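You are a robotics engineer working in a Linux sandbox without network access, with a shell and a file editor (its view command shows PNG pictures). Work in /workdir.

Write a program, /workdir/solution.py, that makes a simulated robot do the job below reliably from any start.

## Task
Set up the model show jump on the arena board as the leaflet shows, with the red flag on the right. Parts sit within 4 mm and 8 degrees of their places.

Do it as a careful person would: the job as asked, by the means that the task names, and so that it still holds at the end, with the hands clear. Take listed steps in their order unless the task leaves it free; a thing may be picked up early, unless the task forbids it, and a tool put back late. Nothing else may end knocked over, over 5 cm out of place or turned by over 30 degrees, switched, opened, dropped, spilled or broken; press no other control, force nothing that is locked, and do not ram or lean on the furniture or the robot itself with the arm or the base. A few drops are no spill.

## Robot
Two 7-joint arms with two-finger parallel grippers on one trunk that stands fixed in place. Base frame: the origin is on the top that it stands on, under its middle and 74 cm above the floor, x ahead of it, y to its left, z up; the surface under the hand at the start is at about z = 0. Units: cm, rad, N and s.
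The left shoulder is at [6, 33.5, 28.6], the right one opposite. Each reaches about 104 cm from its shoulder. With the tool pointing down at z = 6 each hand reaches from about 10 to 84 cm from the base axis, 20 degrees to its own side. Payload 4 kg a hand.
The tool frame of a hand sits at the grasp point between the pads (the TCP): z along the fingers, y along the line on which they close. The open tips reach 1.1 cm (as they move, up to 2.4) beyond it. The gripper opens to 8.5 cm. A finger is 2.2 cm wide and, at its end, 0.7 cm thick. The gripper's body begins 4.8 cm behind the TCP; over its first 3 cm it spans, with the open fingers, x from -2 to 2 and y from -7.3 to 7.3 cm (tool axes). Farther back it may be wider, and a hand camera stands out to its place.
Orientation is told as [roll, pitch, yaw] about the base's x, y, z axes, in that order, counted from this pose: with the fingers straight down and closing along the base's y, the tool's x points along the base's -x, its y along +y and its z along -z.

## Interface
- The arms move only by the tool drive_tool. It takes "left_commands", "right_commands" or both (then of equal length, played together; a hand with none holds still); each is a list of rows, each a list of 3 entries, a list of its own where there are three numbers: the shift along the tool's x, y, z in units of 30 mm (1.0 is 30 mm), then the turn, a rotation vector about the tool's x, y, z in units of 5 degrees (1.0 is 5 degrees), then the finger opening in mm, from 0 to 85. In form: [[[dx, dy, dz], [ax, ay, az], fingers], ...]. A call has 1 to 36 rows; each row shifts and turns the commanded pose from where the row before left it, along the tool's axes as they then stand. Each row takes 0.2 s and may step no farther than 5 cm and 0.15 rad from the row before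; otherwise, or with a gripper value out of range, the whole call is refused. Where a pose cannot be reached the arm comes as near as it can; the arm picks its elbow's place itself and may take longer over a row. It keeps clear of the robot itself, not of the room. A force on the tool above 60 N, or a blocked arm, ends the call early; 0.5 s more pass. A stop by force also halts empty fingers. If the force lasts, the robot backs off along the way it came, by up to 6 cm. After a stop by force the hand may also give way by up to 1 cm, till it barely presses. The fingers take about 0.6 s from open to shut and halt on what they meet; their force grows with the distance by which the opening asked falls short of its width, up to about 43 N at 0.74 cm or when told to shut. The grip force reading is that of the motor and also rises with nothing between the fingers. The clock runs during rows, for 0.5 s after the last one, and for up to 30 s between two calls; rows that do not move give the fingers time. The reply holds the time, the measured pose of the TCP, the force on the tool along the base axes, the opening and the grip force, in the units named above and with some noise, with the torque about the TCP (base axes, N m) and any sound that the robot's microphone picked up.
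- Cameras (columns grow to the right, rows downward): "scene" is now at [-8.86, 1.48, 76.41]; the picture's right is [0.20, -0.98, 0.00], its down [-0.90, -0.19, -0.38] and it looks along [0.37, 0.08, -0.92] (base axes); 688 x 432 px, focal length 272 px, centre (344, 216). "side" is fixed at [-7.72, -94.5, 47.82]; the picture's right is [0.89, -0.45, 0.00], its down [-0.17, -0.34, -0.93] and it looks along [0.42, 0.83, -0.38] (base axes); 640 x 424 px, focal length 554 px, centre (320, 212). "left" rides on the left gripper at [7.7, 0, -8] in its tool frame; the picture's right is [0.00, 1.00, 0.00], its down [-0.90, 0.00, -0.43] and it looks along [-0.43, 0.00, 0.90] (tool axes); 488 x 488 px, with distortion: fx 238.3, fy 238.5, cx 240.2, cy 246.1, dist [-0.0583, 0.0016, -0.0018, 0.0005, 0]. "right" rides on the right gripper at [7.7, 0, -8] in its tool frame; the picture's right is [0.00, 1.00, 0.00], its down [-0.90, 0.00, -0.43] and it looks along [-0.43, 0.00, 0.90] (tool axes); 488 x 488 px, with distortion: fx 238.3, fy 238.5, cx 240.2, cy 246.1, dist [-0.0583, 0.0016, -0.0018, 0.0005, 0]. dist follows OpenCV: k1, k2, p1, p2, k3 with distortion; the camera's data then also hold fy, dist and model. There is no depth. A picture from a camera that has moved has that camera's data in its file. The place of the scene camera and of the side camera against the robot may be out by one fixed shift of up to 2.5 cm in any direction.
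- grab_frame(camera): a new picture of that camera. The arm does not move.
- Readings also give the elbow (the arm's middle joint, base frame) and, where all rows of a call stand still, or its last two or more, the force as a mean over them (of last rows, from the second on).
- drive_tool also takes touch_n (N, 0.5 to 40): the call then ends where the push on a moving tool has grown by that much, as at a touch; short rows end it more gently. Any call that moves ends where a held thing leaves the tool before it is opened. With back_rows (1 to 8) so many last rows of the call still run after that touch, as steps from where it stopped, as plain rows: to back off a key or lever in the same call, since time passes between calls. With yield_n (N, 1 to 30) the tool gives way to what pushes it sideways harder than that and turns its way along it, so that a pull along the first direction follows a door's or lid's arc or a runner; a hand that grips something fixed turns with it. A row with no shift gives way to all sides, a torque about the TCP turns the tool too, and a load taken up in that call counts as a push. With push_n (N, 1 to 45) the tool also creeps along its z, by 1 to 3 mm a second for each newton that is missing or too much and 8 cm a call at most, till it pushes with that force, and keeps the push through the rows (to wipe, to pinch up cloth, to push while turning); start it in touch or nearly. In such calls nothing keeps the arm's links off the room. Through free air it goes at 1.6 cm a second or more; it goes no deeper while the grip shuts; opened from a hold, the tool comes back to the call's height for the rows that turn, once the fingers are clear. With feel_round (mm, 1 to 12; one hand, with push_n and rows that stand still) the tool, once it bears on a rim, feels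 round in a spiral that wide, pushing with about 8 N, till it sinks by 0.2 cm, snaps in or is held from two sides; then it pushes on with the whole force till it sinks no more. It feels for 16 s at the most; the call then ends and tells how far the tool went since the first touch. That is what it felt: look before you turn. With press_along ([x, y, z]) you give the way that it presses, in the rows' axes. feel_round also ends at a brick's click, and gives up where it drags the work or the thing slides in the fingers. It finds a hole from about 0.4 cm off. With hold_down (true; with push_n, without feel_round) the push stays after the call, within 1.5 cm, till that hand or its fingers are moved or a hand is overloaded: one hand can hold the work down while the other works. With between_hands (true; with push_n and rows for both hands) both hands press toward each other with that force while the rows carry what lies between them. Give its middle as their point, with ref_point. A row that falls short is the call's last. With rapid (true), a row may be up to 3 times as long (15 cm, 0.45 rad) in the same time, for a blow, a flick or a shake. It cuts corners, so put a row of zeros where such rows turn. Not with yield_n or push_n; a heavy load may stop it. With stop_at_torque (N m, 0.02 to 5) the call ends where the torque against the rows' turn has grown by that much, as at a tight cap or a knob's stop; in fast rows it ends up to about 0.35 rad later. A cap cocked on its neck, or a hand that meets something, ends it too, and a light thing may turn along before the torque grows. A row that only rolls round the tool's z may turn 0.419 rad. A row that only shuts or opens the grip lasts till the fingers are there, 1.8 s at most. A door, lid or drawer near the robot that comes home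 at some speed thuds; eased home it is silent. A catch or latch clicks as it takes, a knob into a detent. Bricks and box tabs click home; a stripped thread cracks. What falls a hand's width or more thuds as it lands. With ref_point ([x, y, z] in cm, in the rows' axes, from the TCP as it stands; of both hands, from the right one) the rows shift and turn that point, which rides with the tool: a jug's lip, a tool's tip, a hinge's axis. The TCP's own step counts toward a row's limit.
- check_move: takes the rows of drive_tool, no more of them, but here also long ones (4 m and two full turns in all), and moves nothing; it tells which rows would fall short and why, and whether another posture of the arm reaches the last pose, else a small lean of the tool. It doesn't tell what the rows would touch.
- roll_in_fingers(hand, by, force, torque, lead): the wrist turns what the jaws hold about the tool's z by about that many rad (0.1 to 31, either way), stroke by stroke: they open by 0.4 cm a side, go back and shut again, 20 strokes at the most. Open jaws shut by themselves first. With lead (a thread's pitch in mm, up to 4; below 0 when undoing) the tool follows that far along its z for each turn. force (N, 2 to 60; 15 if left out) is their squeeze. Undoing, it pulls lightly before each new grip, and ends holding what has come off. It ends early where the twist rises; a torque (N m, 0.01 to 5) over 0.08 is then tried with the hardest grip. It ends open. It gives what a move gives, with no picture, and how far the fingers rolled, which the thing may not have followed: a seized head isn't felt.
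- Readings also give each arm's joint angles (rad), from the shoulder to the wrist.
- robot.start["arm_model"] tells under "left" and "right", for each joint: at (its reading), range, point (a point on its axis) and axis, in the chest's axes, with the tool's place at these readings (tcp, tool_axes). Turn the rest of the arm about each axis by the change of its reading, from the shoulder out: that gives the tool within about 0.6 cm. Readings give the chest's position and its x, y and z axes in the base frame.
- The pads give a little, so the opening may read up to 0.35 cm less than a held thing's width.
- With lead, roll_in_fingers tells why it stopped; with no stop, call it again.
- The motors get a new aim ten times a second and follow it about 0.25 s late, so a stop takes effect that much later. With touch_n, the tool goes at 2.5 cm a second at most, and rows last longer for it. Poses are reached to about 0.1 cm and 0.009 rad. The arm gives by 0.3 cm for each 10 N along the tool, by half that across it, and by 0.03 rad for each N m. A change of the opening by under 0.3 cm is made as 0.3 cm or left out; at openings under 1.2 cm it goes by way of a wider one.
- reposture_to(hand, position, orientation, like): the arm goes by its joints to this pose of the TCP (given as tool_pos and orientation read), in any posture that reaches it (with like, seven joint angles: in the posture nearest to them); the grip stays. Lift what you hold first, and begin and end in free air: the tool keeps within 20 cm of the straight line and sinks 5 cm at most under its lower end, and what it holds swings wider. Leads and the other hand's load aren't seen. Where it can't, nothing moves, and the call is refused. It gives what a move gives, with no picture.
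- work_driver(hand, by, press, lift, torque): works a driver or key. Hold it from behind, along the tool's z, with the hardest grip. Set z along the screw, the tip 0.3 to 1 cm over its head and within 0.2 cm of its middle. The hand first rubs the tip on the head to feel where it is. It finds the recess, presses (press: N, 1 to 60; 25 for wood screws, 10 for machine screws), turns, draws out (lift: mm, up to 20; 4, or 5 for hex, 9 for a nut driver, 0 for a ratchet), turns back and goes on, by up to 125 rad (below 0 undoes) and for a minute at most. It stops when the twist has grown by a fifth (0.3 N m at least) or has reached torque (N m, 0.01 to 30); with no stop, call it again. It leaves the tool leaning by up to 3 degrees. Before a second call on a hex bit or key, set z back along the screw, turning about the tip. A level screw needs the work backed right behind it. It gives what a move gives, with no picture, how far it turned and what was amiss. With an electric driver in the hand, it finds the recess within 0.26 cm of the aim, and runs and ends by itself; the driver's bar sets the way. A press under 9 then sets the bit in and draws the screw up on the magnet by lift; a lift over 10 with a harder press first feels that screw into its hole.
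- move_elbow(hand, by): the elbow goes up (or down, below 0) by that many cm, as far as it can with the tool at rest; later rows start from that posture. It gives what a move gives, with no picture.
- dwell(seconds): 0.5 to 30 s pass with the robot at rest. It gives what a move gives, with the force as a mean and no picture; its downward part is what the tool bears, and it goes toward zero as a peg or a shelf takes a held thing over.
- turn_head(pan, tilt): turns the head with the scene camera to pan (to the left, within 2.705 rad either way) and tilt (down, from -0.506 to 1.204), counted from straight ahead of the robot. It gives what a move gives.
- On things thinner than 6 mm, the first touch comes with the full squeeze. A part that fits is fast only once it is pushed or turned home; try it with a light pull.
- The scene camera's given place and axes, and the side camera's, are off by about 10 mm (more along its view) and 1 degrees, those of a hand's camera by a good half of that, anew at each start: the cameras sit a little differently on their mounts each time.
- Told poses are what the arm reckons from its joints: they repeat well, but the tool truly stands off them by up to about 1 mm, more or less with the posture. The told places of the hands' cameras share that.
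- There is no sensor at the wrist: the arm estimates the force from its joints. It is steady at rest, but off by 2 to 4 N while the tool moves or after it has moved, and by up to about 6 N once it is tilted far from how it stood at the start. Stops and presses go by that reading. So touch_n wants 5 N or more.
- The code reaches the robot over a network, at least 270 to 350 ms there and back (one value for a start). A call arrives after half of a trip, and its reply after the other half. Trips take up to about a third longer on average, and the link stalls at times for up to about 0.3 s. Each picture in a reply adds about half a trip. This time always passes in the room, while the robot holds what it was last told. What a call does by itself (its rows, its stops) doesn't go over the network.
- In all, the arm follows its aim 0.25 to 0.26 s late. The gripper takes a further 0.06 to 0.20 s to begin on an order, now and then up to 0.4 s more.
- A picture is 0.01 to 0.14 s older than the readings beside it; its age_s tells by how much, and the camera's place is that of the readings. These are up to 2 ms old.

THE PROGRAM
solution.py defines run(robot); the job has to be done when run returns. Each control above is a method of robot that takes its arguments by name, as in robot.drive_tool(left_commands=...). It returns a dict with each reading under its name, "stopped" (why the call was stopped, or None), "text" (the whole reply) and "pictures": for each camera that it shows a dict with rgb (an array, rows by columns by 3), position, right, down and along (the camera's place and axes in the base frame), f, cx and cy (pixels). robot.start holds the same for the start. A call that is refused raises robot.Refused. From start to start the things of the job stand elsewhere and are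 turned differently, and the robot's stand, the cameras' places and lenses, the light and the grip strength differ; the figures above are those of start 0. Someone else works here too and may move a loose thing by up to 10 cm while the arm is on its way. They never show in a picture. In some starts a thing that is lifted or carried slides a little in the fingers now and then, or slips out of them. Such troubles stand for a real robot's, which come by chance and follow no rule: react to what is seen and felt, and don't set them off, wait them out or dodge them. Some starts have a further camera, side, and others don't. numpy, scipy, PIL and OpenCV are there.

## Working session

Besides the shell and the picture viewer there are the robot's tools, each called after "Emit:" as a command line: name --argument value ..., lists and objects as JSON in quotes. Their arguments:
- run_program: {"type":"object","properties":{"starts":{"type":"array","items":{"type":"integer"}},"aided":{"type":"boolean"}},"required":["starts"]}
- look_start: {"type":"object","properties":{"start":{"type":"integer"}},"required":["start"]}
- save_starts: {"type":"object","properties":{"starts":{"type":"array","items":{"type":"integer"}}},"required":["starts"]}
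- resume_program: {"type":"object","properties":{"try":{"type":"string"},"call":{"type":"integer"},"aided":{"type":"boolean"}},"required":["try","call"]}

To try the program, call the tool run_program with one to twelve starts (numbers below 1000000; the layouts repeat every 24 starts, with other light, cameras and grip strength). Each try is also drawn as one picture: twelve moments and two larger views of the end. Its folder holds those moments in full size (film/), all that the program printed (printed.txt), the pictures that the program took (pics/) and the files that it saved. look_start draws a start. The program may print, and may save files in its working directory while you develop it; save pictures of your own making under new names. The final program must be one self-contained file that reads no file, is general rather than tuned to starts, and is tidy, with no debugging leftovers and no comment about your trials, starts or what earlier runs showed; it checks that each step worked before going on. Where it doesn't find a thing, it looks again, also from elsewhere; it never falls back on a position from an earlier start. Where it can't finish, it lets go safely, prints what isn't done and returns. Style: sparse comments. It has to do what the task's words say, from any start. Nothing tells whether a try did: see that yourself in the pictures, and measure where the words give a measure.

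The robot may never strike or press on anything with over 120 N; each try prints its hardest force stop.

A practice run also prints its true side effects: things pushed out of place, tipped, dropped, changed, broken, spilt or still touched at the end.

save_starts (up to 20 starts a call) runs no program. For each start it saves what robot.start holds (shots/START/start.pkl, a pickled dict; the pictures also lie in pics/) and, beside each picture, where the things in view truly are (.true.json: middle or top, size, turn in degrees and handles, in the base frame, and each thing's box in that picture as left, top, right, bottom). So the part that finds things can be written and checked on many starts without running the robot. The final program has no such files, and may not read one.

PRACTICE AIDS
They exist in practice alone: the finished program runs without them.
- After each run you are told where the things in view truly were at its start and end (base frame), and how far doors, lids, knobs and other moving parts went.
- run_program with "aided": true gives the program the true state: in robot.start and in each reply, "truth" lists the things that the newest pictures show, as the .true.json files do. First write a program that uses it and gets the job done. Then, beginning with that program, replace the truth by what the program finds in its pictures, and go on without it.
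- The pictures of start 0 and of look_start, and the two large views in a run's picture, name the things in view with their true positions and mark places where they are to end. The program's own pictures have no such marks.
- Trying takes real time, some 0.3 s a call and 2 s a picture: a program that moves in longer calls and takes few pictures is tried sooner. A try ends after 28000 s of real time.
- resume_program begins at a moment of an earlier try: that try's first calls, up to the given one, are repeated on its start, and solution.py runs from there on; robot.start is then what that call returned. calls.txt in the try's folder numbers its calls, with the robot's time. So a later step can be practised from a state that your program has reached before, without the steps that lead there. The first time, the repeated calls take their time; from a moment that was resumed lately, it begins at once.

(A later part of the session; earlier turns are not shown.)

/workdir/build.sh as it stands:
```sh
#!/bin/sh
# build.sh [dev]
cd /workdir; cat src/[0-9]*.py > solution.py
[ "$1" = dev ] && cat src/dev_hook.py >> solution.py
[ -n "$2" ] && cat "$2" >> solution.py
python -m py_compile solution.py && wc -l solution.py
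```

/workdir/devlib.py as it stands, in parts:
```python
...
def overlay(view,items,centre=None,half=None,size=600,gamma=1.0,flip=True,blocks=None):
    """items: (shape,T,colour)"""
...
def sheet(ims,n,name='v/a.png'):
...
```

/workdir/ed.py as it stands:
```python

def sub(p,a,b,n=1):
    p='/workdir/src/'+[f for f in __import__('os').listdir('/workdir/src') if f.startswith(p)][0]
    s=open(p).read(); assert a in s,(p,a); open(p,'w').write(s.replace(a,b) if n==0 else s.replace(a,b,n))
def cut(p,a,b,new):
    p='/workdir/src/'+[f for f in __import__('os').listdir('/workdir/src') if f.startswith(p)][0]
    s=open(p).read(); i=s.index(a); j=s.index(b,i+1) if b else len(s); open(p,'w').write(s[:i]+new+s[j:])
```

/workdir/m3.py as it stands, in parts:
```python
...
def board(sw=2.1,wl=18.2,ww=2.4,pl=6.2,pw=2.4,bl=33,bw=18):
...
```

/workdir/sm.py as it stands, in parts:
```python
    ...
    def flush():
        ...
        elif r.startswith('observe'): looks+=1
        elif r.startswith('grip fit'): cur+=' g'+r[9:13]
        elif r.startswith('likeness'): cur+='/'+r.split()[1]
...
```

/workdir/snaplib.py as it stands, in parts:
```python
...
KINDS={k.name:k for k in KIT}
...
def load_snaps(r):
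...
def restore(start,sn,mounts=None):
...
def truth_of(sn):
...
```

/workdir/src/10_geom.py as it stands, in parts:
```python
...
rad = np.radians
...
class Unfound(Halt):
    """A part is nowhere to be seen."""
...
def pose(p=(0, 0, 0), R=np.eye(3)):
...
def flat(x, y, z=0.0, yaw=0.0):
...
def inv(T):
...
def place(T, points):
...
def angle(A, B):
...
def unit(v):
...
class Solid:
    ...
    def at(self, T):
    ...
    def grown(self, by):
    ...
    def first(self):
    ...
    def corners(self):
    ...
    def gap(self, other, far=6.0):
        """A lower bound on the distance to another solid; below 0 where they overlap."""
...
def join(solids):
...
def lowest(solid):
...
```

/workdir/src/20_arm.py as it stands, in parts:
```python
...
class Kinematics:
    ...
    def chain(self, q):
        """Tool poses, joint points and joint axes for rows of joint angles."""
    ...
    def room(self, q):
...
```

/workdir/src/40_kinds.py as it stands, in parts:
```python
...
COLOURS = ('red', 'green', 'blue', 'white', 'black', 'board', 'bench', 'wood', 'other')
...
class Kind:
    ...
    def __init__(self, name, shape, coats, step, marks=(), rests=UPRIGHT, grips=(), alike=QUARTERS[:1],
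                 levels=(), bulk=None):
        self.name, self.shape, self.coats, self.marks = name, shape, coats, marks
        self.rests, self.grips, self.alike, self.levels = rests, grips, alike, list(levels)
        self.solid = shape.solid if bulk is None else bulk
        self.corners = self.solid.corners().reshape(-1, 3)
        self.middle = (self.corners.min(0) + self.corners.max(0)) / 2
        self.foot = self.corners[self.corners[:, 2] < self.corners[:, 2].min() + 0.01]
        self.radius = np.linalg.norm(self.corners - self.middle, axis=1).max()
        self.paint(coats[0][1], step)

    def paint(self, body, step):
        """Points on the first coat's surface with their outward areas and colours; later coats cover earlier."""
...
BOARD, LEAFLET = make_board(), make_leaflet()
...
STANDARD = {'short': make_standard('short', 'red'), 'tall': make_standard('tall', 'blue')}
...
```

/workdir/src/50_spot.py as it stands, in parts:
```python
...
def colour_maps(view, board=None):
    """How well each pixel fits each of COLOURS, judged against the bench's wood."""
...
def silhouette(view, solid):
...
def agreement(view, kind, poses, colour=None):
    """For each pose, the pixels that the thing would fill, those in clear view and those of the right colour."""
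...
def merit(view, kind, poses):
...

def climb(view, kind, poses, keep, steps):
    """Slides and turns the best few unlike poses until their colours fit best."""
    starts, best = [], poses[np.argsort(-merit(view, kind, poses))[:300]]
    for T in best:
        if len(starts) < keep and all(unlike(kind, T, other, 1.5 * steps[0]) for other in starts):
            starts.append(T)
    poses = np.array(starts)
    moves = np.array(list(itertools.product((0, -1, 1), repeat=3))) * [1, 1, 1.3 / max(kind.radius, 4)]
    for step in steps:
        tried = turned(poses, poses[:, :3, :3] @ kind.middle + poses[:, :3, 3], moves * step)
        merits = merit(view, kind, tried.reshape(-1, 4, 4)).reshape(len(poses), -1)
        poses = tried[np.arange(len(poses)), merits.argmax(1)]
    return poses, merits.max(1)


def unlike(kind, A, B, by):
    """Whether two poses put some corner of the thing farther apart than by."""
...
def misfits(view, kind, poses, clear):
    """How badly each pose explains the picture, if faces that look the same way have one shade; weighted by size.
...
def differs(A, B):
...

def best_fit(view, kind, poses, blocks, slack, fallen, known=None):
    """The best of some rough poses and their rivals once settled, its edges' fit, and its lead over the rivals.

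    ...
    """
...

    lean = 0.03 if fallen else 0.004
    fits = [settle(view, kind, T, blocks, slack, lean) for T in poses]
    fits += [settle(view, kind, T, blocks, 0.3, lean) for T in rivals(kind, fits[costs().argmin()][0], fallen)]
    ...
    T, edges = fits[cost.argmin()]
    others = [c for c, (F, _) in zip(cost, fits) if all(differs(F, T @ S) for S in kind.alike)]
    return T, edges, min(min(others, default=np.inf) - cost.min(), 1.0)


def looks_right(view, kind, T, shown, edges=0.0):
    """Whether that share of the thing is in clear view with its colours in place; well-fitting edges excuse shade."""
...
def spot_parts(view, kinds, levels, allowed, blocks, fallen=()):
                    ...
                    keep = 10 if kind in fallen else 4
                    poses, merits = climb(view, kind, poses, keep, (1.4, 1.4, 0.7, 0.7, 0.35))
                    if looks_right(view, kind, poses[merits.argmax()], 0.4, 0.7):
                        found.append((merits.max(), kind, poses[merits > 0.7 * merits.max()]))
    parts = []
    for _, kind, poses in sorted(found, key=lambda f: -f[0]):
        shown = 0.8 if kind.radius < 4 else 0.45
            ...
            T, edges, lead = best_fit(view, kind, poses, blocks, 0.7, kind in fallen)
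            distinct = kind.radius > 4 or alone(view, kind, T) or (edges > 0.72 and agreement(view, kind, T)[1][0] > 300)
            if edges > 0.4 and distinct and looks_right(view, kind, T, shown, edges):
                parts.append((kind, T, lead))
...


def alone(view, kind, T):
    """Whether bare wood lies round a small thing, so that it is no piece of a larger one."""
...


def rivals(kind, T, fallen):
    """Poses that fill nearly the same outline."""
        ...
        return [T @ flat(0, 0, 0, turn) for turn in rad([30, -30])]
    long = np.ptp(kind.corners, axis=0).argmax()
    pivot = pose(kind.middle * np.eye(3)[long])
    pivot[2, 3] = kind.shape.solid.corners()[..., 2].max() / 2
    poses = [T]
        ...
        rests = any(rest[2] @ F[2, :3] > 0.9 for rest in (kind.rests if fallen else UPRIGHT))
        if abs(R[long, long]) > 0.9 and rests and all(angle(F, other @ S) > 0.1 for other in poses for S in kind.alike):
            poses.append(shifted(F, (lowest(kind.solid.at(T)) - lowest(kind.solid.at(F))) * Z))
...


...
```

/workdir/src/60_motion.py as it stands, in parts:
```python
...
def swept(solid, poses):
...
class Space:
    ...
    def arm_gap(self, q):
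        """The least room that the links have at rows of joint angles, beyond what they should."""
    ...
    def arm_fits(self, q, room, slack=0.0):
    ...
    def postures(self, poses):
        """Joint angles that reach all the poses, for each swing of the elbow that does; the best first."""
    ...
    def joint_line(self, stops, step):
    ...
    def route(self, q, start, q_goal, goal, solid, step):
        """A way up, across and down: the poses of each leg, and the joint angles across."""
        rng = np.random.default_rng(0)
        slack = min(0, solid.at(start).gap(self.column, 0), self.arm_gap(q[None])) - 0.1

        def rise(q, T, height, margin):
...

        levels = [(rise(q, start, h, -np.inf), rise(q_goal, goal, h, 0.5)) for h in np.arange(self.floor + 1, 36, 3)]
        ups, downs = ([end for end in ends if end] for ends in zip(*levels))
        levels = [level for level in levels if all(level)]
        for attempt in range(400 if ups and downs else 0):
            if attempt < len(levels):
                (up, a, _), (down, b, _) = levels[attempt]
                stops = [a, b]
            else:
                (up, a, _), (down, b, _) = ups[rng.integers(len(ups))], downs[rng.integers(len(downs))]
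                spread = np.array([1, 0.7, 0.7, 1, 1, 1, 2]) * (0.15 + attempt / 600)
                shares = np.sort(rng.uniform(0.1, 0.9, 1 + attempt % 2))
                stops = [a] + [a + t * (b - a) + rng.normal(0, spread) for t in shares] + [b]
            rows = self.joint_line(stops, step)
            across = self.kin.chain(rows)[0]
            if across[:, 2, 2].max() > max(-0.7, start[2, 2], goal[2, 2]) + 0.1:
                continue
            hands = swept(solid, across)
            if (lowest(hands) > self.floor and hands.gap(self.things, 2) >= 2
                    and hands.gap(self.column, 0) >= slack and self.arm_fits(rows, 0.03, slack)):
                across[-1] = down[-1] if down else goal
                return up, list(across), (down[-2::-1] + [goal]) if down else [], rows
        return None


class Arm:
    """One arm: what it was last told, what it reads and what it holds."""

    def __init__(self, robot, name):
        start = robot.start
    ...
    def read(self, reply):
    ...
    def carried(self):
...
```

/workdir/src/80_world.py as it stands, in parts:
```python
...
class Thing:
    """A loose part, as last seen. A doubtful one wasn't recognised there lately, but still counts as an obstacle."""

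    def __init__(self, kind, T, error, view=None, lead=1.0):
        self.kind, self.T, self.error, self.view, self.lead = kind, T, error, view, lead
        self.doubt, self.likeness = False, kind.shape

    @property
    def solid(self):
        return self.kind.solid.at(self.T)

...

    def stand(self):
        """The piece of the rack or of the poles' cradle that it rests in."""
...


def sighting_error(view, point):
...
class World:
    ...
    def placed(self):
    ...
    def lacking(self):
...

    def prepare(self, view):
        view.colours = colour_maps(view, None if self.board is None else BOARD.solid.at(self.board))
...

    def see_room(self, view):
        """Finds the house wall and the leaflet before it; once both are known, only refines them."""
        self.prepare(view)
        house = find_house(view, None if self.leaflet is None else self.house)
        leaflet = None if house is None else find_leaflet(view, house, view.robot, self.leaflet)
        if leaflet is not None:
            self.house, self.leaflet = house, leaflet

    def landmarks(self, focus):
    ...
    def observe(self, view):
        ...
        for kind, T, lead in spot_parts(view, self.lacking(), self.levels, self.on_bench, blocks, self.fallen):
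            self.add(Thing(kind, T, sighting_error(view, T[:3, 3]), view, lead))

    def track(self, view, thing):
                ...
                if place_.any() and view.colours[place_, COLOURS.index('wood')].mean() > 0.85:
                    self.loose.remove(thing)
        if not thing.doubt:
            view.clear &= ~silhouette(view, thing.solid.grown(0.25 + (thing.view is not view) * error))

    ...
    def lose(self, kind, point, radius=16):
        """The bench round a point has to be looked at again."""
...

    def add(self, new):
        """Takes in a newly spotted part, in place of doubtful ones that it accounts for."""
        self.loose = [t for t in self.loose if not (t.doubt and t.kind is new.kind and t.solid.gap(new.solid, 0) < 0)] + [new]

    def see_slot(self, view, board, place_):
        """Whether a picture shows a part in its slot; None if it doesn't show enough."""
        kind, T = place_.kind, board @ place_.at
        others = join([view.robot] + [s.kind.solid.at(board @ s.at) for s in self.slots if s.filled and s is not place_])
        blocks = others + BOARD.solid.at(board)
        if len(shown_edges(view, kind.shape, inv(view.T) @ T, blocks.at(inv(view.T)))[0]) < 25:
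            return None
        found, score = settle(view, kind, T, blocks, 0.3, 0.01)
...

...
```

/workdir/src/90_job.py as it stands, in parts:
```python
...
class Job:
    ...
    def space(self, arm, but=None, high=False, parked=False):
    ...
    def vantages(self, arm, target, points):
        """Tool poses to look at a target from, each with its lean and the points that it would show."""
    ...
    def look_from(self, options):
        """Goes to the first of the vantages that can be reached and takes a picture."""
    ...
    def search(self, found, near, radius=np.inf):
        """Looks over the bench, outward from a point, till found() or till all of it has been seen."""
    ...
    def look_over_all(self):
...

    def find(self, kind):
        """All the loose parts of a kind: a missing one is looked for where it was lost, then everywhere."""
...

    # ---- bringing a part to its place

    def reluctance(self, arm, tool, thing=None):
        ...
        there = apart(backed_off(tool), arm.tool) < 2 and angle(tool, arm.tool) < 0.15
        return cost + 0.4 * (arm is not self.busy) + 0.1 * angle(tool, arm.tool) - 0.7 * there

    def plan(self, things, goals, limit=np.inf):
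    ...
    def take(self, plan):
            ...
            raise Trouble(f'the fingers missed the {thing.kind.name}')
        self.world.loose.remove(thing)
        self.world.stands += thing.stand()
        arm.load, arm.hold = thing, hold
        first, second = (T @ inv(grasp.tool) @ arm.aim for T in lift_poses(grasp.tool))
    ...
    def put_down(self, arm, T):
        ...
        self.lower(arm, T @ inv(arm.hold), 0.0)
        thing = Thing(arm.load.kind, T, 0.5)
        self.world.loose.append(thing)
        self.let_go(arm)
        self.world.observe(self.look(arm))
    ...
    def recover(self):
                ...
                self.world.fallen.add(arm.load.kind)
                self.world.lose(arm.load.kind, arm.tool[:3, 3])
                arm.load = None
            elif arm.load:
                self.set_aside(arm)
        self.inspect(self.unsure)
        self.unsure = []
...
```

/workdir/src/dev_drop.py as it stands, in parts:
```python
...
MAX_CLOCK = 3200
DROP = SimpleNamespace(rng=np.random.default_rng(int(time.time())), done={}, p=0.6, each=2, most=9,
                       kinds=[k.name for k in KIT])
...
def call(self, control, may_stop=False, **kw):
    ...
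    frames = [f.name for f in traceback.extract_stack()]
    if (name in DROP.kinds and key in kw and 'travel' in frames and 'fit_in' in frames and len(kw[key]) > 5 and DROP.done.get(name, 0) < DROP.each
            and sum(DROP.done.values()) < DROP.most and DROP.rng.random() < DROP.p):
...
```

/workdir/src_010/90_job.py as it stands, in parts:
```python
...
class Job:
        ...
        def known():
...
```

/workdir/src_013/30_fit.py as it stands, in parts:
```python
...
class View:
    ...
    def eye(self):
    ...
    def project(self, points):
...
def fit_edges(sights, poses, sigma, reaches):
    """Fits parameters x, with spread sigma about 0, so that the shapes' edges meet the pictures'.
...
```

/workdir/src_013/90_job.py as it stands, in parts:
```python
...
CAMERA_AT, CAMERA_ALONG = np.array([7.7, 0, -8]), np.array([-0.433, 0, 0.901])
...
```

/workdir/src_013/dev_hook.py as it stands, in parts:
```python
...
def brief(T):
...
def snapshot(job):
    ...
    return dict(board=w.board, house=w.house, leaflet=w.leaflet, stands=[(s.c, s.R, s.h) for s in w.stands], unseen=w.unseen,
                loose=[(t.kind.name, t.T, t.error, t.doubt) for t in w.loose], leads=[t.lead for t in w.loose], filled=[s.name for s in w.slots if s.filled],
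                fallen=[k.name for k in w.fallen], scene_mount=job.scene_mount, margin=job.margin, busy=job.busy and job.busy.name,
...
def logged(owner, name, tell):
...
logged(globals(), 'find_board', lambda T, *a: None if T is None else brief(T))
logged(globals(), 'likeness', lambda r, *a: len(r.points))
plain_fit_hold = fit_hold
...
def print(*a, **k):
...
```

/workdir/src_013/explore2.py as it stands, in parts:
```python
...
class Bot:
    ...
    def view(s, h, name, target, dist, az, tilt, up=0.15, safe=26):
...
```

View /workdir/v/a.png

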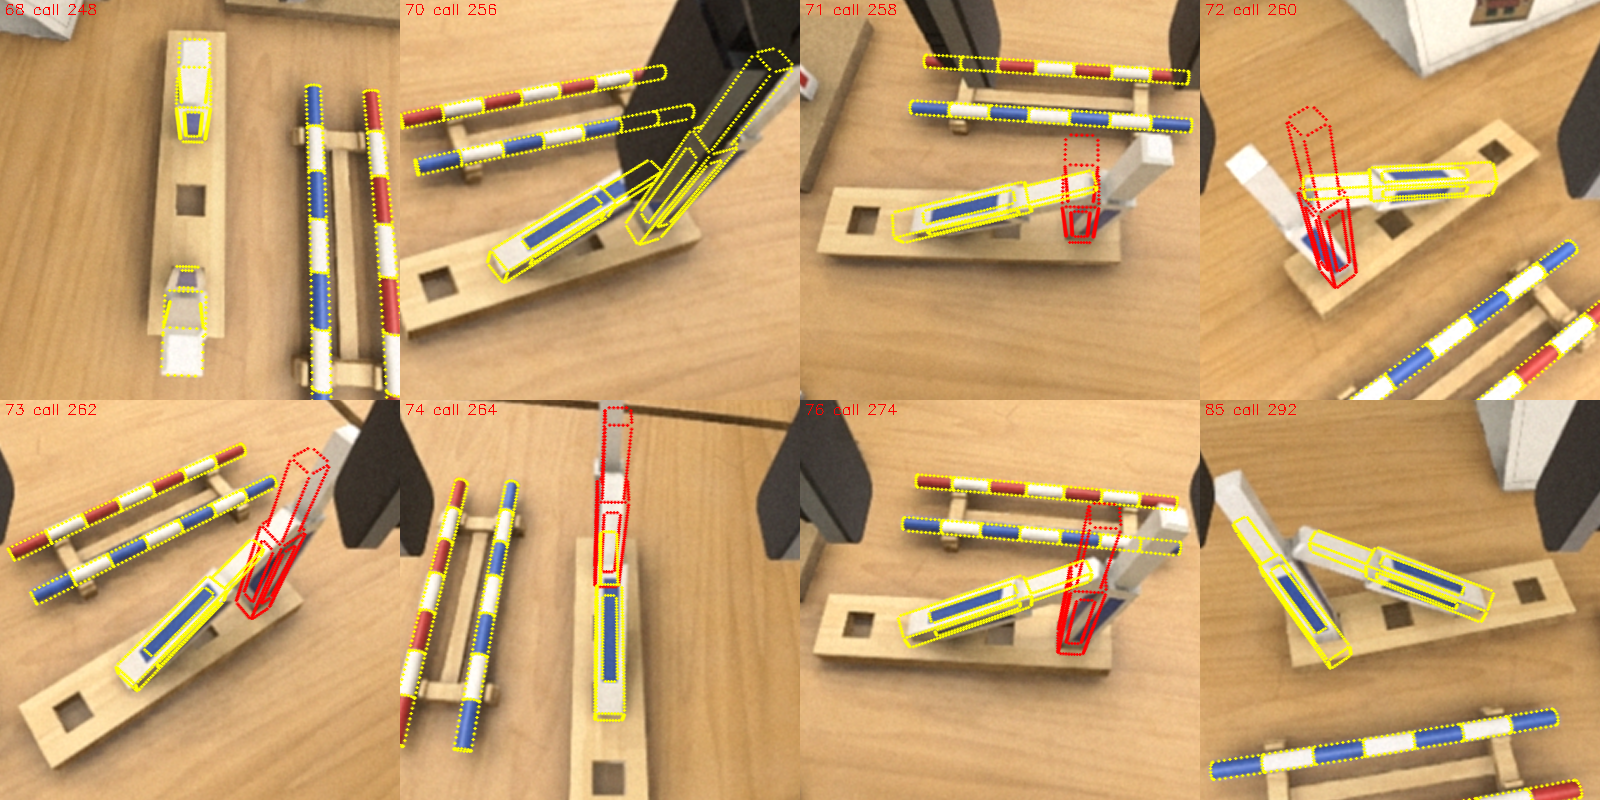

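```bash
cd /workdir && export OMP_NUM_THREADS=1 && tail -22 runs/019_start1/log.txt | cut -c1-260; cat > t13.py <<'E'
from snaplib import *
start,S=load_snaps(19)
job,arm,v=restore(start,S[-1])
print(arm.name,arm.tool[:3,3],arm.q, 'room',arm.kin.room(arm.q[None]))
sp=job.space(arm,high=True)
print('hand-col',arm.carried().at(arm.aim).gap(sp.column,3),'arm gap',sp.arm_gap(arm.q[None]),'things',arm.carried().at(arm.aim).gap(sp.things,5),'low',lowest(arm.carried().at(arm.aim)))
q=next(sp.postures(arm.rest.T[None]))[0][0]
print(sp.route(arm.q,arm.aim,q,arm.rest.T,arm.carried(),4.5) is not None)
E
python t13.py
```

```text
607/1853s     drive l look_from>travel 17 [37.12 73.6  23.98] y103.8 t0.3 err [-0.04 -0.04 -0.02] 0.36 w 8.53 F [-0.6, 0.5, 1.3] q [-0.7  0.5  0.4  1.4 -0.2  1.3 -0.7]  
608/1853s PIC 218 left search>look_at>look_from
608/1853s observe ('lack', ['tall standard'], [('tall standard', '[-29.39  35.45   1.42] y84.7 t89.7', 1.08, 'DOUBT'), ('tall standard', '[39.21 49.01  1.01] y-143.5 t89.9', 0.23, 'DOUBT')]) (1.5s)
609/1858s     drive l look_from>travel 11 [41.72 69.43 23.97] y26.3 t0.3 err [ 0.02  0.   -0.03] 0.36 w 8.53 F [-2.5, 3.2, 0.8] q [-0.8  0.5  0.   1.4 -0.   1.3  0.4]  
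610/1858s PIC 219 left search>look_at>look_from
610/1858s observe ('lack', ['tall standard'], [('tall standard', '[-29.39  35.45   1.42] y84.7 t89.7', 1.08, 'DOUBT'), ('tall standard', '[39.27 49.1   1.06] y-139.6 t90.0', 0.24, 0.69)]) (1.6s)
611/1864s     drive l park>travel 14 [ 1.49 58.55 49.99] y99.9 t0.3 err [-0.01 -0.07 -0.01] 0.27 w 8.53 F [-1.8, 2.2, -0.5] q [-1.2 -0.1  0.4  1.3  0.1  1.9 -0.1]  
612/1864s PIC 220 scene approach>find>look_over_all
612/1864s observe ('lack', [], [('tall standard', '[-29.39  35.45   1.42] y84.7 t89.7', 1.08, 'DOUBT'), ('tall standard', '[39.45 53.38  1.53] y169.8 t90.0', 1.35, 0.25)]) (1.5s)
612/1864s choose ('tall standard', '[39.45 53.38  1.53] y169.8 t90.0', 'left', 'w', 2.0, '[41.2  63.15  2.88] y79.8 t37.0', 'the left tall standard', 'cost 5.6') (5.4s)
613/1876s     drive l approach>travel 17 [42.15 68.18  9.71] y79.7 t37.3 err [ 0.06 -0.01  0.04] 0.31 w 5.05 F [-1.0, 1.5, 0.9] q [-0.9  1.1  0.1  0.9 -0.3  1.8 -0.4]  
614/1876s PIC 221 left _run_code><module>>approach
614/1876s observe ('lack', ['tall standard'], [('tall standard', '[39.27 49.1   1.06] y-139.6 t90.0', 0.24, 'DOUBT'), ('tall standard', '[-17.19  34.84   0.97] y127.4 t89.9', 0.95, 0.06)]) (4.6s)
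614/1876s Trying again: the tall standard wasn't seen well enough to take.
614/1876s Trying again: no clear way for the left arm.
614/1876s Trying again: no clear way for the left arm.
614/1876s Trying again: no clear way for the left arm.
614/1876s Trying again: no clear way for the left arm.
614/1876s Stopping: no clear way for the left arm.
614/1876s While withdrawing: no clear way for the left arm.
614/1876s Not done: the right tall standard, the left tall standard, the cup on the right short standard, the cup on the left short standard, the cup on the right tall standard, the cup on the left tall standard, the red pole, the blue pole, the red flag, the 
614/1876s sim 1876 s, real 1524 s, 222 pictures
left [42.15 68.18  9.71] [-0.902  1.117  0.101  0.871 -0.346  1.763 -0.377] room [0.279]
hand-col 3 arm gap 19.291371859045903 things 5 low 7.355821282187836
False
```

```bash
cd /workdir && export OMP_NUM_THREADS=1 && cat > h14.py <<'E'
from snaplib import *
# ghosts: things believed in that are far from any true thing of the kind
d=sys.argv[1]; d=int(d) if d.isdigit() else d
start,S=load_snaps(d); ims=[]; known={}; seen=[]
for i in range(len(S)-1):
    for k,T,t in truth_of(S[i]): known.setdefault(k.name,[]).append(np.array(t['centre']))
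for i in range(len(S)-1):
    for k,T,e,dd in S[i+1]['loose']:
        m=place(T,KINDS[k].middle)
        if min(np.linalg.norm((m-c)[:2]) for c in known[k])>10 and not any(np.linalg.norm(m-s)<3 for s in seen):
            seen.append(m); job,arm,v=restore(start,S[i])
            im=overlay(v,[(KINDS[k].shape,T,(0,255,255))],centre=v.project(m),half=60,size=300)
            cv2.putText(im,'%d %s %s'%(i,k[:6],m.round()),(4,14),0,.4,(0,0,255)); ims.append(im)
print(len(ims)); sheet(ims[:15],5)
E
python h14.py 19
```

```text
1
```

View /workdir/v/a.png

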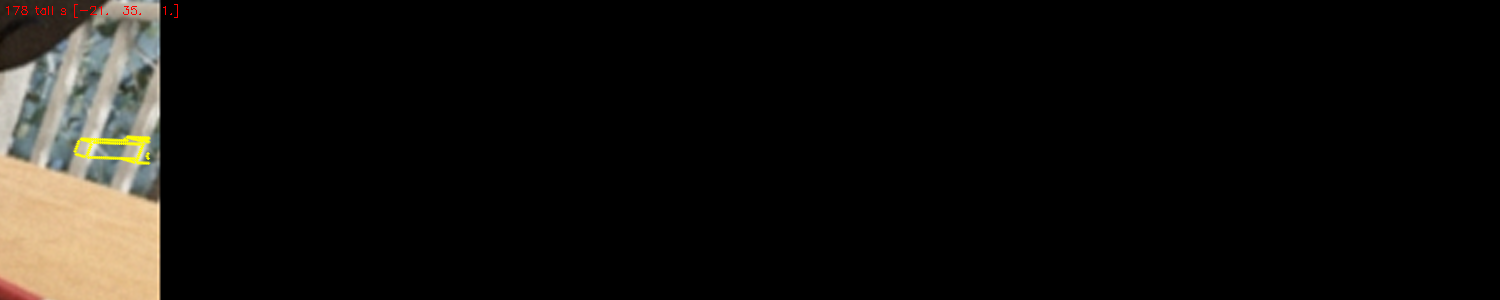

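```bash
cd /workdir && export OMP_NUM_THREADS=1 && python - <<'E'
from ed import *
cut('50', 'def alone(', 'def rivals(', '''def clutter(view, kind, T):
    """The share of a ring round a thing that is in clear view, and the share of that which isn't bare wood."""
    solid = kind.solid.at(T)
    ring = silhouette(view, solid.grown(1.3)) & ~silhouette(view, solid.grown(0.5))
    clear = ring & view.clear
    return clear.sum() / max(ring.sum(), 1), view.colours[clear, COLOURS.index('other')].sum() / max(clear.sum(), 1)


''')
sub('50', '''            distinct = kind.radius > 4 or alone(view, kind, T) or (edges > 0.72 and agreement(view, kind, T)[1][0] > 300)
''', '''            free, busy = clutter(view, kind, T)
            sharp = edges > 0.72 and agreement(view, kind, T)[1][0] > 300
            distinct = sharp or (busy < 0.7 if kind.radius > 4 else free > 0.6 and busy < 0.16)
''')
sub('50', "    long = np.ptp(kind.corners, axis=0).argmax()\n    pivot = pose(kind.middle * np.eye(3)[long])\n", "    pivot = pose(kind.middle * np.eye(3)[kind.long])\n")
sub('50', "abs(R[long, long]) > 0.9", "abs(R[kind.long, kind.long]) > 0.9")
sub('40', "        self.paint(coats[0][1], step)\n", "        self.long = np.ptp(self.corners, axis=0).argmax()\n        self.paint(coats[0][1], step)\n")
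open('/workdir/src/55_tumble.py','w').write('''

# ---------------------------------------------------------------- things that have fallen and may lie anyhow

def jolted(kind, T, moves):
    """A pose after each move: a shift, and a turn about the thing's middle."""
    R, middle = Rotation.from_rotvec(moves[:, 3:]).as_matrix(), place(T, kind.middle)
    poses = np.tile(np.eye(4), (len(moves), 1, 1))
    poses[:, :3, :3], poses[:, :3, 3] = R @ T[:3, :3], R @ (T[:3, 3] - middle) + middle + moves[:, :3]
    return poses


def propped(kind, T, eye):
    """Poses that lie along the same line as T when seen from the eye."""
    sight = unit(eye - place(T, kind.middle))
    normal = unit(np.cross(sight, T[:3, kind.long]))
    moves = [np.append(near * sight, turn * normal) for near in np.arange(-1.2, 9, 1.2) for turn in rad(np.arange(0, 360, 12))]
    return jolted(kind, T, np.array(moves))


def joint_merit(views, kind, poses):
    sunk = -(poses[:, 2, :3] @ kind.corners.T + poses[:, 2, 3:]).min(1)
    merits = sum(merit(view, kind, poses) for view in views)
    return merits - np.abs(merits) * np.maximum(sunk - 0.5, 0)


def tumble(views, kind, T):
    """Moves a pose every way until its colours fit all the views best."""
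    rng = np.random.default_rng(0)
    for spread in (1.2, 1.2, 0.8, 0.8, 0.6, 0.5, 0.4, 0.3, 0.2, 0.15):
        moves = rng.normal(0, spread, (60, 6)) * (rng.random((60, 6)) < 0.6) / np.repeat([1, max(kind.radius, 3)], 3)
        poses = np.append(jolted(kind, T, moves), [T], 0)
        T = poses[joint_merit(views, kind, poses).argmax()]
    return T


def settle_jointly(views, kind, T, blocks):
    sigma = [0.5] * 3 + [0.5 / max(kind.radius, 4)] * 3
    for reaches in ([5, 4, 3, 2.5], [2.5, 2, 1.5, 1.5]):
        fit = fit_edges([(view, kind.shape, view.robot + blocks) for view in views],
                        lambda x: [inv(view.T) @ jolted(kind, T, x[None])[0] for view in views], sigma, reaches)
        T = jolted(kind, T, fit.x[None])[0]
    return T, np.array(fit.score)


def triangulate(views, kind, guess, eye, blocks):
    """A thing's pose from several views and a guess as seen from the eye, its edges' fit in each, and its lead."""
    def costs():
        poses = [T for T, _ in fits]
        sunk = [max(-0.25 - lowest(kind.solid.at(T)), 0) for T in poses]
        return sum(misfits(view, kind, poses, view.clear) for view in views) + sunk

    poses = np.concatenate([propped(kind, T, eye) for T in [guess] + rivals(kind, guess, True)])
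    starts = best_unlike(kind, poses, joint_merit(views, kind, poses), 6, 2.0)
    poses = np.array([tumble(views, kind, T) for T in starts])
    poses = best_unlike(kind, poses, joint_merit(views, kind, poses), 4, 0.6)
    fits = [settle_jointly(views, kind, T, blocks) for T in poses]
    best = fits[costs().argmin()][0]
    rolls = [best @ flat(0, 0, 0, rad(turn)) for turn in (30, -30)] if kind in STANDARD.values() else []
    fits += [settle_jointly(views, kind, T, blocks) for T in rolls or rivals(kind, best, True)]
    cost = costs()
    T, edges = fits[cost.argmin()]
    return T, edges, lead_of(kind, [T for T, _ in fits], cost)
''')
cut('50', 'def climb(', '    moves = np.array(list(itertools.product((0, -1, 1)', '''def best_unlike(kind, poses, merits, count, by):
    chosen = []
    for T in poses[np.argsort(-merits)[:300]]:
        if len(chosen) < count and all(unlike(kind, T, other, by) for other in chosen):
            chosen.append(T)
    return np.array(chosen)


def climb(view, kind, poses, keep, steps):
    """Slides and turns the best few unlike poses until their colours fit best."""
    poses = best_unlike(kind, poses, merit(view, kind, poses), keep, 1.5 * steps[0])
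''')
sub('50', '''    others = [c for c, (F, _) in zip(cost, fits) if all(differs(F, T @ S) for S in kind.alike)]
    return T, edges, min(min(others, default=np.inf) - cost.min(), 1.0)
''', '''    return T, edges, lead_of(kind, [T for T, _ in fits], cost)
''')
sub('50', '''def best_fit(''', '''def lead_of(kind, poses, costs):
    """By how much the cheapest pose beats those that really differ from it."""
    best = poses[costs.argmin()]
    others = [cost for cost, T in zip(costs, poses) if all(differs(T, best @ S) for S in kind.alike)]
    return min(min(others, default=np.inf) - costs.min(), 1.0)


def best_fit(''')
E
cat > t14.py <<'E'
from snaplib import *
# triangulate the believed things of a kind from the given pictures
d=sys.argv[1]; d=int(d) if d.isdigit() else d; kind=KINDS[sys.argv[2]]; start,S=load_snaps(d); ims=[]
for group in sys.argv[3:]:
    idx=[int(a) for a in group.split(',')]; views=[]
    for i in idx:
        job,arm,v=restore(start,S[i]); w=job.world; w.prepare(v)
        blocks=join([BOARD.solid.at(w.board)]+w.placed()+[t.solid for t in w.loose if t.kind is not kind])
        v.clear&=~silhouette(v,join(w.placed()+[t.solid for t in w.loose if t.kind is not kind]).grown(0.25)); views.append(v)
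    print('truth',[(t['centre'],t['yaw'],t['tilt']) for k,T,t in truth_of(S[idx[0]]) if k is kind])
    for k,T0,e,dd in S[idx[0]+1]['loose']:
        if k!=kind.name: continue
        t=time.time(); T,edges,lead=triangulate(views,kind,T0,views[0].eye,blocks)
        print(group,place(T,kind.middle).round(1),'tilt %.0f'%np.degrees(np.arccos(T[2,2])),edges.round(2),'lead %.2f'%lead,[looks_right(v,kind,T,0.25,e) for v,e in zip(views,edges)],'%.1fs'%(time.time()-t))
        for v in views:
            c=place(T,kind.middle); ims.append(overlay(v,[(kind.shape,T,(0,255,255))],centre=v.project(c),half=(kind.radius+3)*v.f[0]/np.linalg.norm(c-v.eye),size=260))
sheet(ims[:24],6)
E
python t14.py 19 "tall standard" 70,72,73 72,74,76 76,77,78 85,84,83
```

```text
truth [([37.7, 64.0, 8.6], -83.0, 13), ([38.8, 56.9, 6.6], -83.0, 53)]
70,72,73 [37.1 63.7  8.7] tilt 15 [0.14 0.48 0.33] lead 0.11 [False, True, False] 1.7s
70,72,73 [38.6 57.   6.8] tilt 53 [0.91 0.77 0.86] lead 1.00 [True, True, True] 1.7s
truth [([37.7, 64.0, 8.6], -83.0, 13), ([38.8, 56.9, 6.6], -83.0, 53)]
72,74,76 [37.7 64.   8.6] tilt 13 [0.87 0.66 0.69] lead 1.00 [True, False, True] 1.9s
72,74,76 [38.7 57.   6.7] tilt 53 [0.78 0.99 0.83] lead 1.00 [True, True, True] 2.0s
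truth [([37.7, 64.0, 8.6], -83.0, 13), ([38.8, 56.9, 6.6], -83.0, 53)]
76,77,78 [37.6 64.   8.5] tilt 13 [0.72 0.77 0.73] lead 1.00 [True, True, True] 1.9s
76,77,78 [38.7 56.9  6.6] tilt 53 [0.86 0.81 0.88] lead 1.00 [True, True, True] 1.8s
truth [([38.9, 64.1, 8.6], -82.0, 15), ([39.5, 56.9, 6.7], -83.0, 53)]
85,84,83 [39.5 57.   6.8] tilt 52 [0.81 0.8  0.84] lead 1.00 [True, True, True] 2.1s
85,84,83 [38.8 64.1  8.7] tilt 15 [0.82 0.81 0.66] lead 1.00 [True, True, True] 2.0s
```

View /workdir/v/a.png

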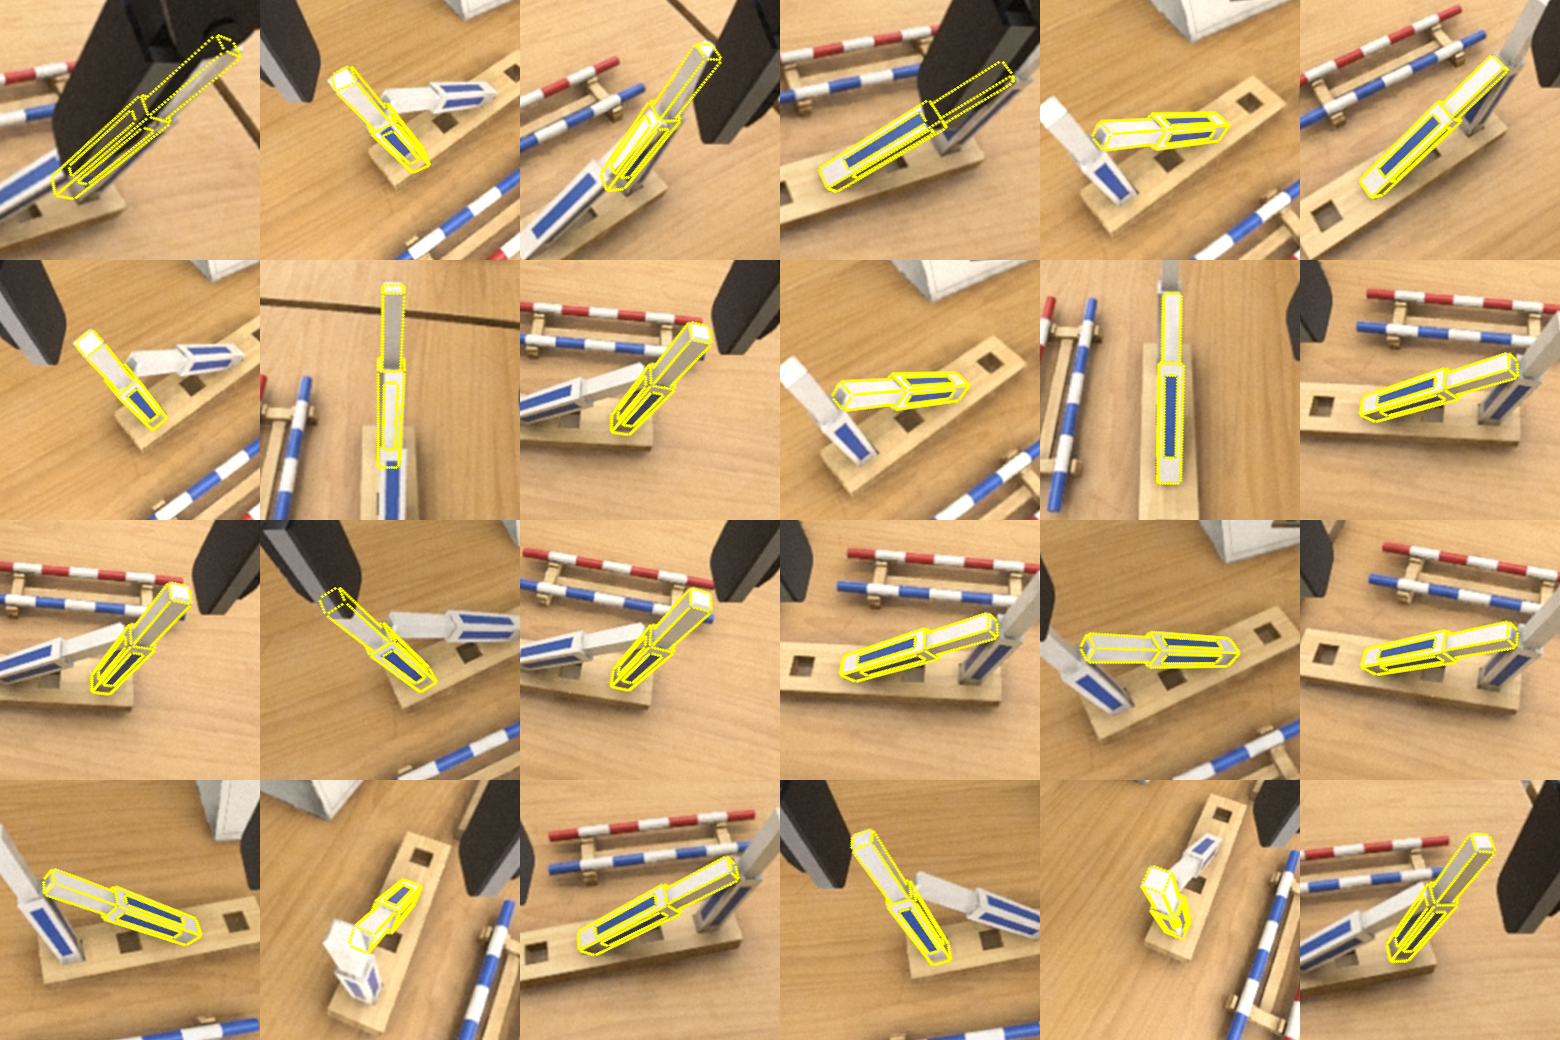

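```bash
cd /workdir && export OMP_NUM_THREADS=1 && python - <<'E'
from ed import *
# route: an arm that can't rise to the floor climbs on its way
cut('60', '''        levels = [(rise(q, start, h, -np.inf)''', '''class Arm:''', '''        levels = [(rise(q, start, h, -np.inf), rise(q_goal, goal, h, 0.5)) for h in np.arange(self.floor + 1, 36, 3)]
        ups, downs = ([end for end in ends if end] for ends in zip(*levels))
        ups = ups or [next(filter(None, (rise(q, start, h, -np.inf) for h in np.arange(self.floor, -9, -1.5))))]
        levels = [level for level in levels if all(level)]
        for attempt in range(400 if downs else 0):
            if attempt < len(levels):
                (up, a, _), (down, b, _) = levels[attempt]
                stops = [a, b]
            else:
                (up, a, _), (down, b, _) = ups[rng.integers(len(ups))], downs[rng.integers(len(downs))]
                spread = np.array([1, 0.7, 0.7, 1, 1, 1, 2]) * (0.15 + attempt / 600)
                shares = np.sort(rng.uniform(0.1, 0.9, 1 + attempt % 2))
                stops = [a] + [a + t * (b - a) + rng.normal(0, spread) for t in shares] + [b]
            rows = self.joint_line(stops, step)
            across = self.kin.chain(rows)[0]
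            if across[:, 2, 2].max() > max(-0.7, start[2, 2], goal[2, 2]) + 0.1:
                continue
            hands = swept(solid, across)
            lows = hands.corners()[..., 2].reshape(len(across), -1).min(1)
            climb_ = lowest(solid.at((up or [start])[-1])) + 0.3 * np.linalg.norm((across - across[0])[:, :3, 3], axis=1)
            if ((lows > np.minimum(self.floor, climb_)).all() and hands.gap(self.things, 2) >= 2
                    and hands.gap(self.column, 0) >= slack and self.arm_fits(rows, 0.03, slack)):
                across[-1] = down[-1] if down else goal
                return up, list(across), (down[-2::-1] + [goal]) if down else [], rows
        return None


''')
sub('60', "climb_", "slope", 0)
sub('60', '''        """A way up, across and down: the poses of each leg, and the joint angles across."""''', '''        """A way up, across and down: the poses of each leg, and the joint angles across.

        An arm that is too stretched to rise above the floor climbs on its way.
        """''')
# spotting
sub('50', '''                    poses, merits = climb(view, kind, poses, keep, (1.4, 1.4, 0.7, 0.7, 0.35))
''', '''                    poses, merits = climb(view, kind, poses, keep, (1.4, 1.4, 0.7, 0.7, 0.35))
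                    if kind in fallen and kind.radius > 4:
                        poses = np.concatenate([poses, propped(kind, poses[merits.argmax()], view.eye)])
                        poses, merits = climb(view, kind, poses, 6, (0.7, 0.7, 0.35))
''')
sub('50', "    lean = 0.03 if fallen else 0.004\n", "    lean = 0.03 if fallen and (known is None or known.rough) else 0.004\n")
sub('80', '''    """A loose part, as last seen. A doubtful one wasn't recognised there lately, but still counts as an obstacle."""

    def __init__(self, kind, T, error, view=None, lead=1.0):
        self.kind, self.T, self.error, self.view, self.lead = kind, T, error, view, lead
''', '''    """A loose part, as last seen.

    A doubtful one wasn't recognised there lately, but still counts as an obstacle. A rough one may lie anyhow.
    """

    def __init__(self, kind, T, error, view=None, lead=1.0, rough=False):
        self.kind, self.T, self.error, self.view, self.lead, self.rough = kind, T, error, view, lead, rough
''')
sub('80', "            self.add(Thing(kind, T, sighting_error(view, T[:3, 3]), view, lead))\n", "            self.add(Thing(kind, T, sighting_error(view, T[:3, 3]), view, lead, kind in self.fallen))\n")
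cut('80', '''    def add(self, new):''', '''    def see_slot''', '''    def add(self, new):
        """Takes in a newly spotted part, in place of doubtful ones that it accounts for."""
        for old in [t for t in self.loose if t.doubt and t.kind is new.kind and t.solid.gap(new.solid, 0) < 0]:
            self.remove(old)
        self.loose.append(new)

    def remove(self, thing):
        self.loose.remove(thing)
        self.stands += thing.stand() if thing.error < 0.5 else []

''')
sub('80', '''                    self.loose.remove(thing)
        if not thing.doubt:''', '''                    self.remove(thing)
        if not thing.doubt:''')
sub('90', '''        self.world.loose.remove(thing)
        self.world.stands += thing.stand()
''', '''        self.world.remove(thing)
''')
sub('80', '''        self.prepare(view)
        covers = [solid.grown(0.3) for solid in self.placed()]
        covers += [] if self.leaflet is None else [LEAFLET.solid.first().at(self.leaflet).grown(0.7)]
        if covers:
            view.clear &= ~silhouette(view, join(covers))
        if view.slop < 0.5:''', '''        self.prepare(view, self.placed())
        if view.slop < 0.5:''')
cut('80', '''    def prepare(self, view):''', '''    def see_room''', '''    def prepare(self, view, known=None):
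        """Judges a picture's colours, and which pixels the robot and the known solids leave clear."""
        view.colours = colour_maps(view, None if self.board is None else BOARD.solid.at(self.board))
        covers = [view.robot] + [solid.grown(0.3) for solid in known or []]
        if known is not None and self.leaflet is not None:
            covers.append(LEAFLET.solid.first().at(self.leaflet).grown(0.7))
        view.clear = ~silhouette(view, join(covers))

''')
cut('90', '''    def find(self, kind):''', '''    # ---- bringing a part''', '''    def examine(self, thing):
        """Pins down a part that may lie anyhow, from several sides; forgets it if the pictures don't bear it out."""
        world, kind, middle = self.world, thing.kind, thing.middle
        known = world.placed() + [t.solid for t in world.loose if t is not thing and not (t.doubt or t.rough)]
        blocks = join(known + [BOARD.solid.at(world.board)])
        points = np.vstack([place(thing.T, kind.corners), middle + (0.3 * kind.radius + 1) * Z])
        options = [v for arm in self.arms for v in self.vantages(arm, middle, points) if v.shows.mean() > 0.4]
        views, found = [], None

        def cost(v):
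            sight = unit(place(v.T, CAMERA_AT) - middle)
            alike = max((sight @ unit(view.eye - middle) for view in views), default=0)
            return (0.5 * v.cost + 0.5 * (v.arm is not self.busy) + 0.1 * angle(v.T, v.arm.tool)
                    - 2 * v.shows.mean() + 8 * max(alike - 0.8, 0))

        while len(views) < 5 and not (found and found.lead > 0.4):
            view = self.look_from(sorted(options, key=cost))
            if view is None:
                break
            world.prepare(view, known)
            views.append(view)
            if len(views) > 2:
                T, edges, lead = triangulate(views, kind, thing.T, (thing.view or view).eye, blocks)
                if sum(e > 0.5 and looks_right(v, kind, T, 0.25, e) for v, e in zip(views, edges)) > 1:
                    found = Thing(kind, T, 0.2, views[edges.argmax()], lead)
        world.remove(thing)
        if found:
            world.loose.append(found)
        else:
            world.lose(kind, middle)

    def find(self, kind):
        """All the loose parts of a kind: a missing one is looked for where it was lost, then everywhere."""
        world = self.world

        def found():
            return kind not in world.lacking()

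        near = world.lost.get(kind, world.board[:3, 3])
        for again in range(6):
            if again in (3, 5):
                self.look_over_all()
            self.search(found, near, 18 if again < 3 else np.inf)
            for thing in sorted(world.loose, key=lambda t: t.doubt):
                if thing.kind is kind and (thing.rough or thing.doubt and kind in world.fallen):
                    self.examine(thing)
            if found():
                return [t for t in world.loose if t.kind is kind and not t.doubt]
            world.fallen.add(kind)
            world.lose(kind, near, 16 if again < 2 else np.inf)
        raise Unfound(f"a {kind.name} wasn't found")

''')
sub('90', "        thing = Thing(arm.load.kind, T, 0.5)\n        self.world.loose.append(thing)\n", "        self.world.loose.append(Thing(arm.load.kind, T, 0.5, rough=T[2, 2] < 0.9))\n")
sub('90', "        return cost + 0.4 * (arm is not self.busy) + 0.1 * angle(tool, arm.tool) - 0.7 * there\n", "        leaning = 0.3 < thing.T[2, 2] < 0.9\n        return cost + 0.4 * (arm is not self.busy) + 0.1 * angle(tool, arm.tool) - 0.7 * there - 3 * leaning\n")
sub('90', '''                self.world.lose(arm.load.kind, arm.tool[:3, 3])
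                arm.load = None
''', '''                self.world.lose(arm.load.kind, arm.tool[:3, 3])
                if arm.load.kind.solid.at(arm.tool @ arm.hold).gap(self.world.air_over_board(), 8) < 8:
                    self.unsure += [s for s in self.world.slots if s.filled and s not in self.unsure]
                arm.load = None
''')
E
grep -n "unsure" src/90_job.py
```

```text
36:        self.failed, self.unsure = [], []
465:            self.unsure = [goal] + [s for s in world.slots if s.filled]
485:                goal.filled, self.unsure = True, []
532:                    self.unsure += [s for s in self.world.slots if s.filled and s not in self.unsure]
536:        self.inspect(self.unsure)
537:        self.unsure = []
```

```bash
cd /workdir && export OMP_NUM_THREADS=1 && python - <<'E'
from ed import *
sub('90', '''                if arm.load.kind.solid.at(arm.tool @ arm.hold).gap(self.world.air_over_board(), 8) < 8:
                    self.unsure += [s for s in self.world.slots if s.filled and s not in self.unsure]
''', '''                if np.linalg.norm((arm.tool - self.world.board)[:2, 3]) < 25 + arm.load.kind.radius:
                    self.unsure = self.unsure or [s for s in self.world.slots if s.filled]
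''')
sub('dev_drop', "p=0.6, each=2, most=9", "p=0.75, each=1, most=12")
sub('dev_drop', "DROP.done.get(name, 0) < DROP.each", "DROP.done.get(name, 0) < DROP.each + (name == 'cup')")
sub('dev_hook', "logged(globals(), 'likeness'", "logged(globals(), 'triangulate', lambda r, views, k, *a: (k.name, brief(r[0]), 'up %.2f' % r[0][2, 2], r[1].round(2).tolist(), 'lead %.2f' % r[2]))\nlogged(globals(), 'likeness'")
sub('dev_hook', "leads=[t.lead for t in w.loose],", "leads=[t.lead for t in w.loose], rough=[t.rough for t in w.loose],")
E
python t13.py; python - <<'E'
s=open('/workdir/sm.py').read()
s=s.replace("        elif r.startswith('grip fit')","        elif r.startswith('triangulate'): flush(); print('     ',t,r[12:150])\n        elif r.startswith('grip fit')")
open('/workdir/sm.py','w').write(s)
E
python t14.py 19 planter 24,25,25 2>&1 | tail -3; grep -n "PIC" runs/019_start1/log.txt | sed -n 22,48p | cut -c1-80; ./build.sh dev src/dev_drop.py
```

```text
left [42.15 68.18  9.71] [-0.902  1.117  0.101  0.871 -0.346  1.763 -0.377] room [0.279]
hand-col 3 arm gap 19.291371859045903 things 5 low 7.355821282187836
True
truth [([54.2, -14.3, 1.1], 57.0, 90), ([25.1, 16.9, 2.9], 93.0, 0)]
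24,25,25 [ 54.3 -14.4   1.1] tilt 92 [0.96 0.91 0.91] lead 1.00 [True, True, True] 0.8s
129:75/197s PIC 21 right _run_code><module>>fit_in
134:77/201s PIC 22 right _run_code><module>>approach
140:81/211s PIC 23 right <module>>take>study
153:90/236s PIC 24 right search>look_at>look_from
157:92/243s PIC 25 right _run_code><module>>approach
163:96/254s PIC 26 right <module>>take>study
168:99/266s PIC 27 right _run_code><module>>put_down
174:104/276s PIC 28 right _run_code><module>>put_down
181:109/304s PIC 29 left _run_code><module>>approach
187:113/319s PIC 30 left <module>>take>study
192:116/329s PIC 31 left _run_code><module>>put_down
198:121/340s PIC 32 left _run_code><module>>put_down
209:130/364s PIC 33 right _run_code><module>>approach
215:134/372s PIC 34 right <module>>take>study
223:138/383s PIC 35 right search>look_at>look_from
227:140/388s PIC 36 right _run_code><module>>approach
233:144/399s PIC 37 right <module>>take>study
238:147/405s PIC 38 right _run_code><module>>put_down
244:152/416s PIC 39 right _run_code><module>>put_down
248:154/428s PIC 40 right _run_code><module>>approach
254:158/441s PIC 41 right <module>>take>study
259:161/452s PIC 42 right _run_code><module>>put_down
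265:166/463s PIC 43 right _run_code><module>>put_down
269:168/468s PIC 44 right _run_code><module>>approach
275:172/477s PIC 45 right <module>>take>study
280:175/484s PIC 46 right <module>>fit_in>sight_slot
285:177/487s PIC 47 right fit_in>poise>sight_slot
2345 solution.py
```

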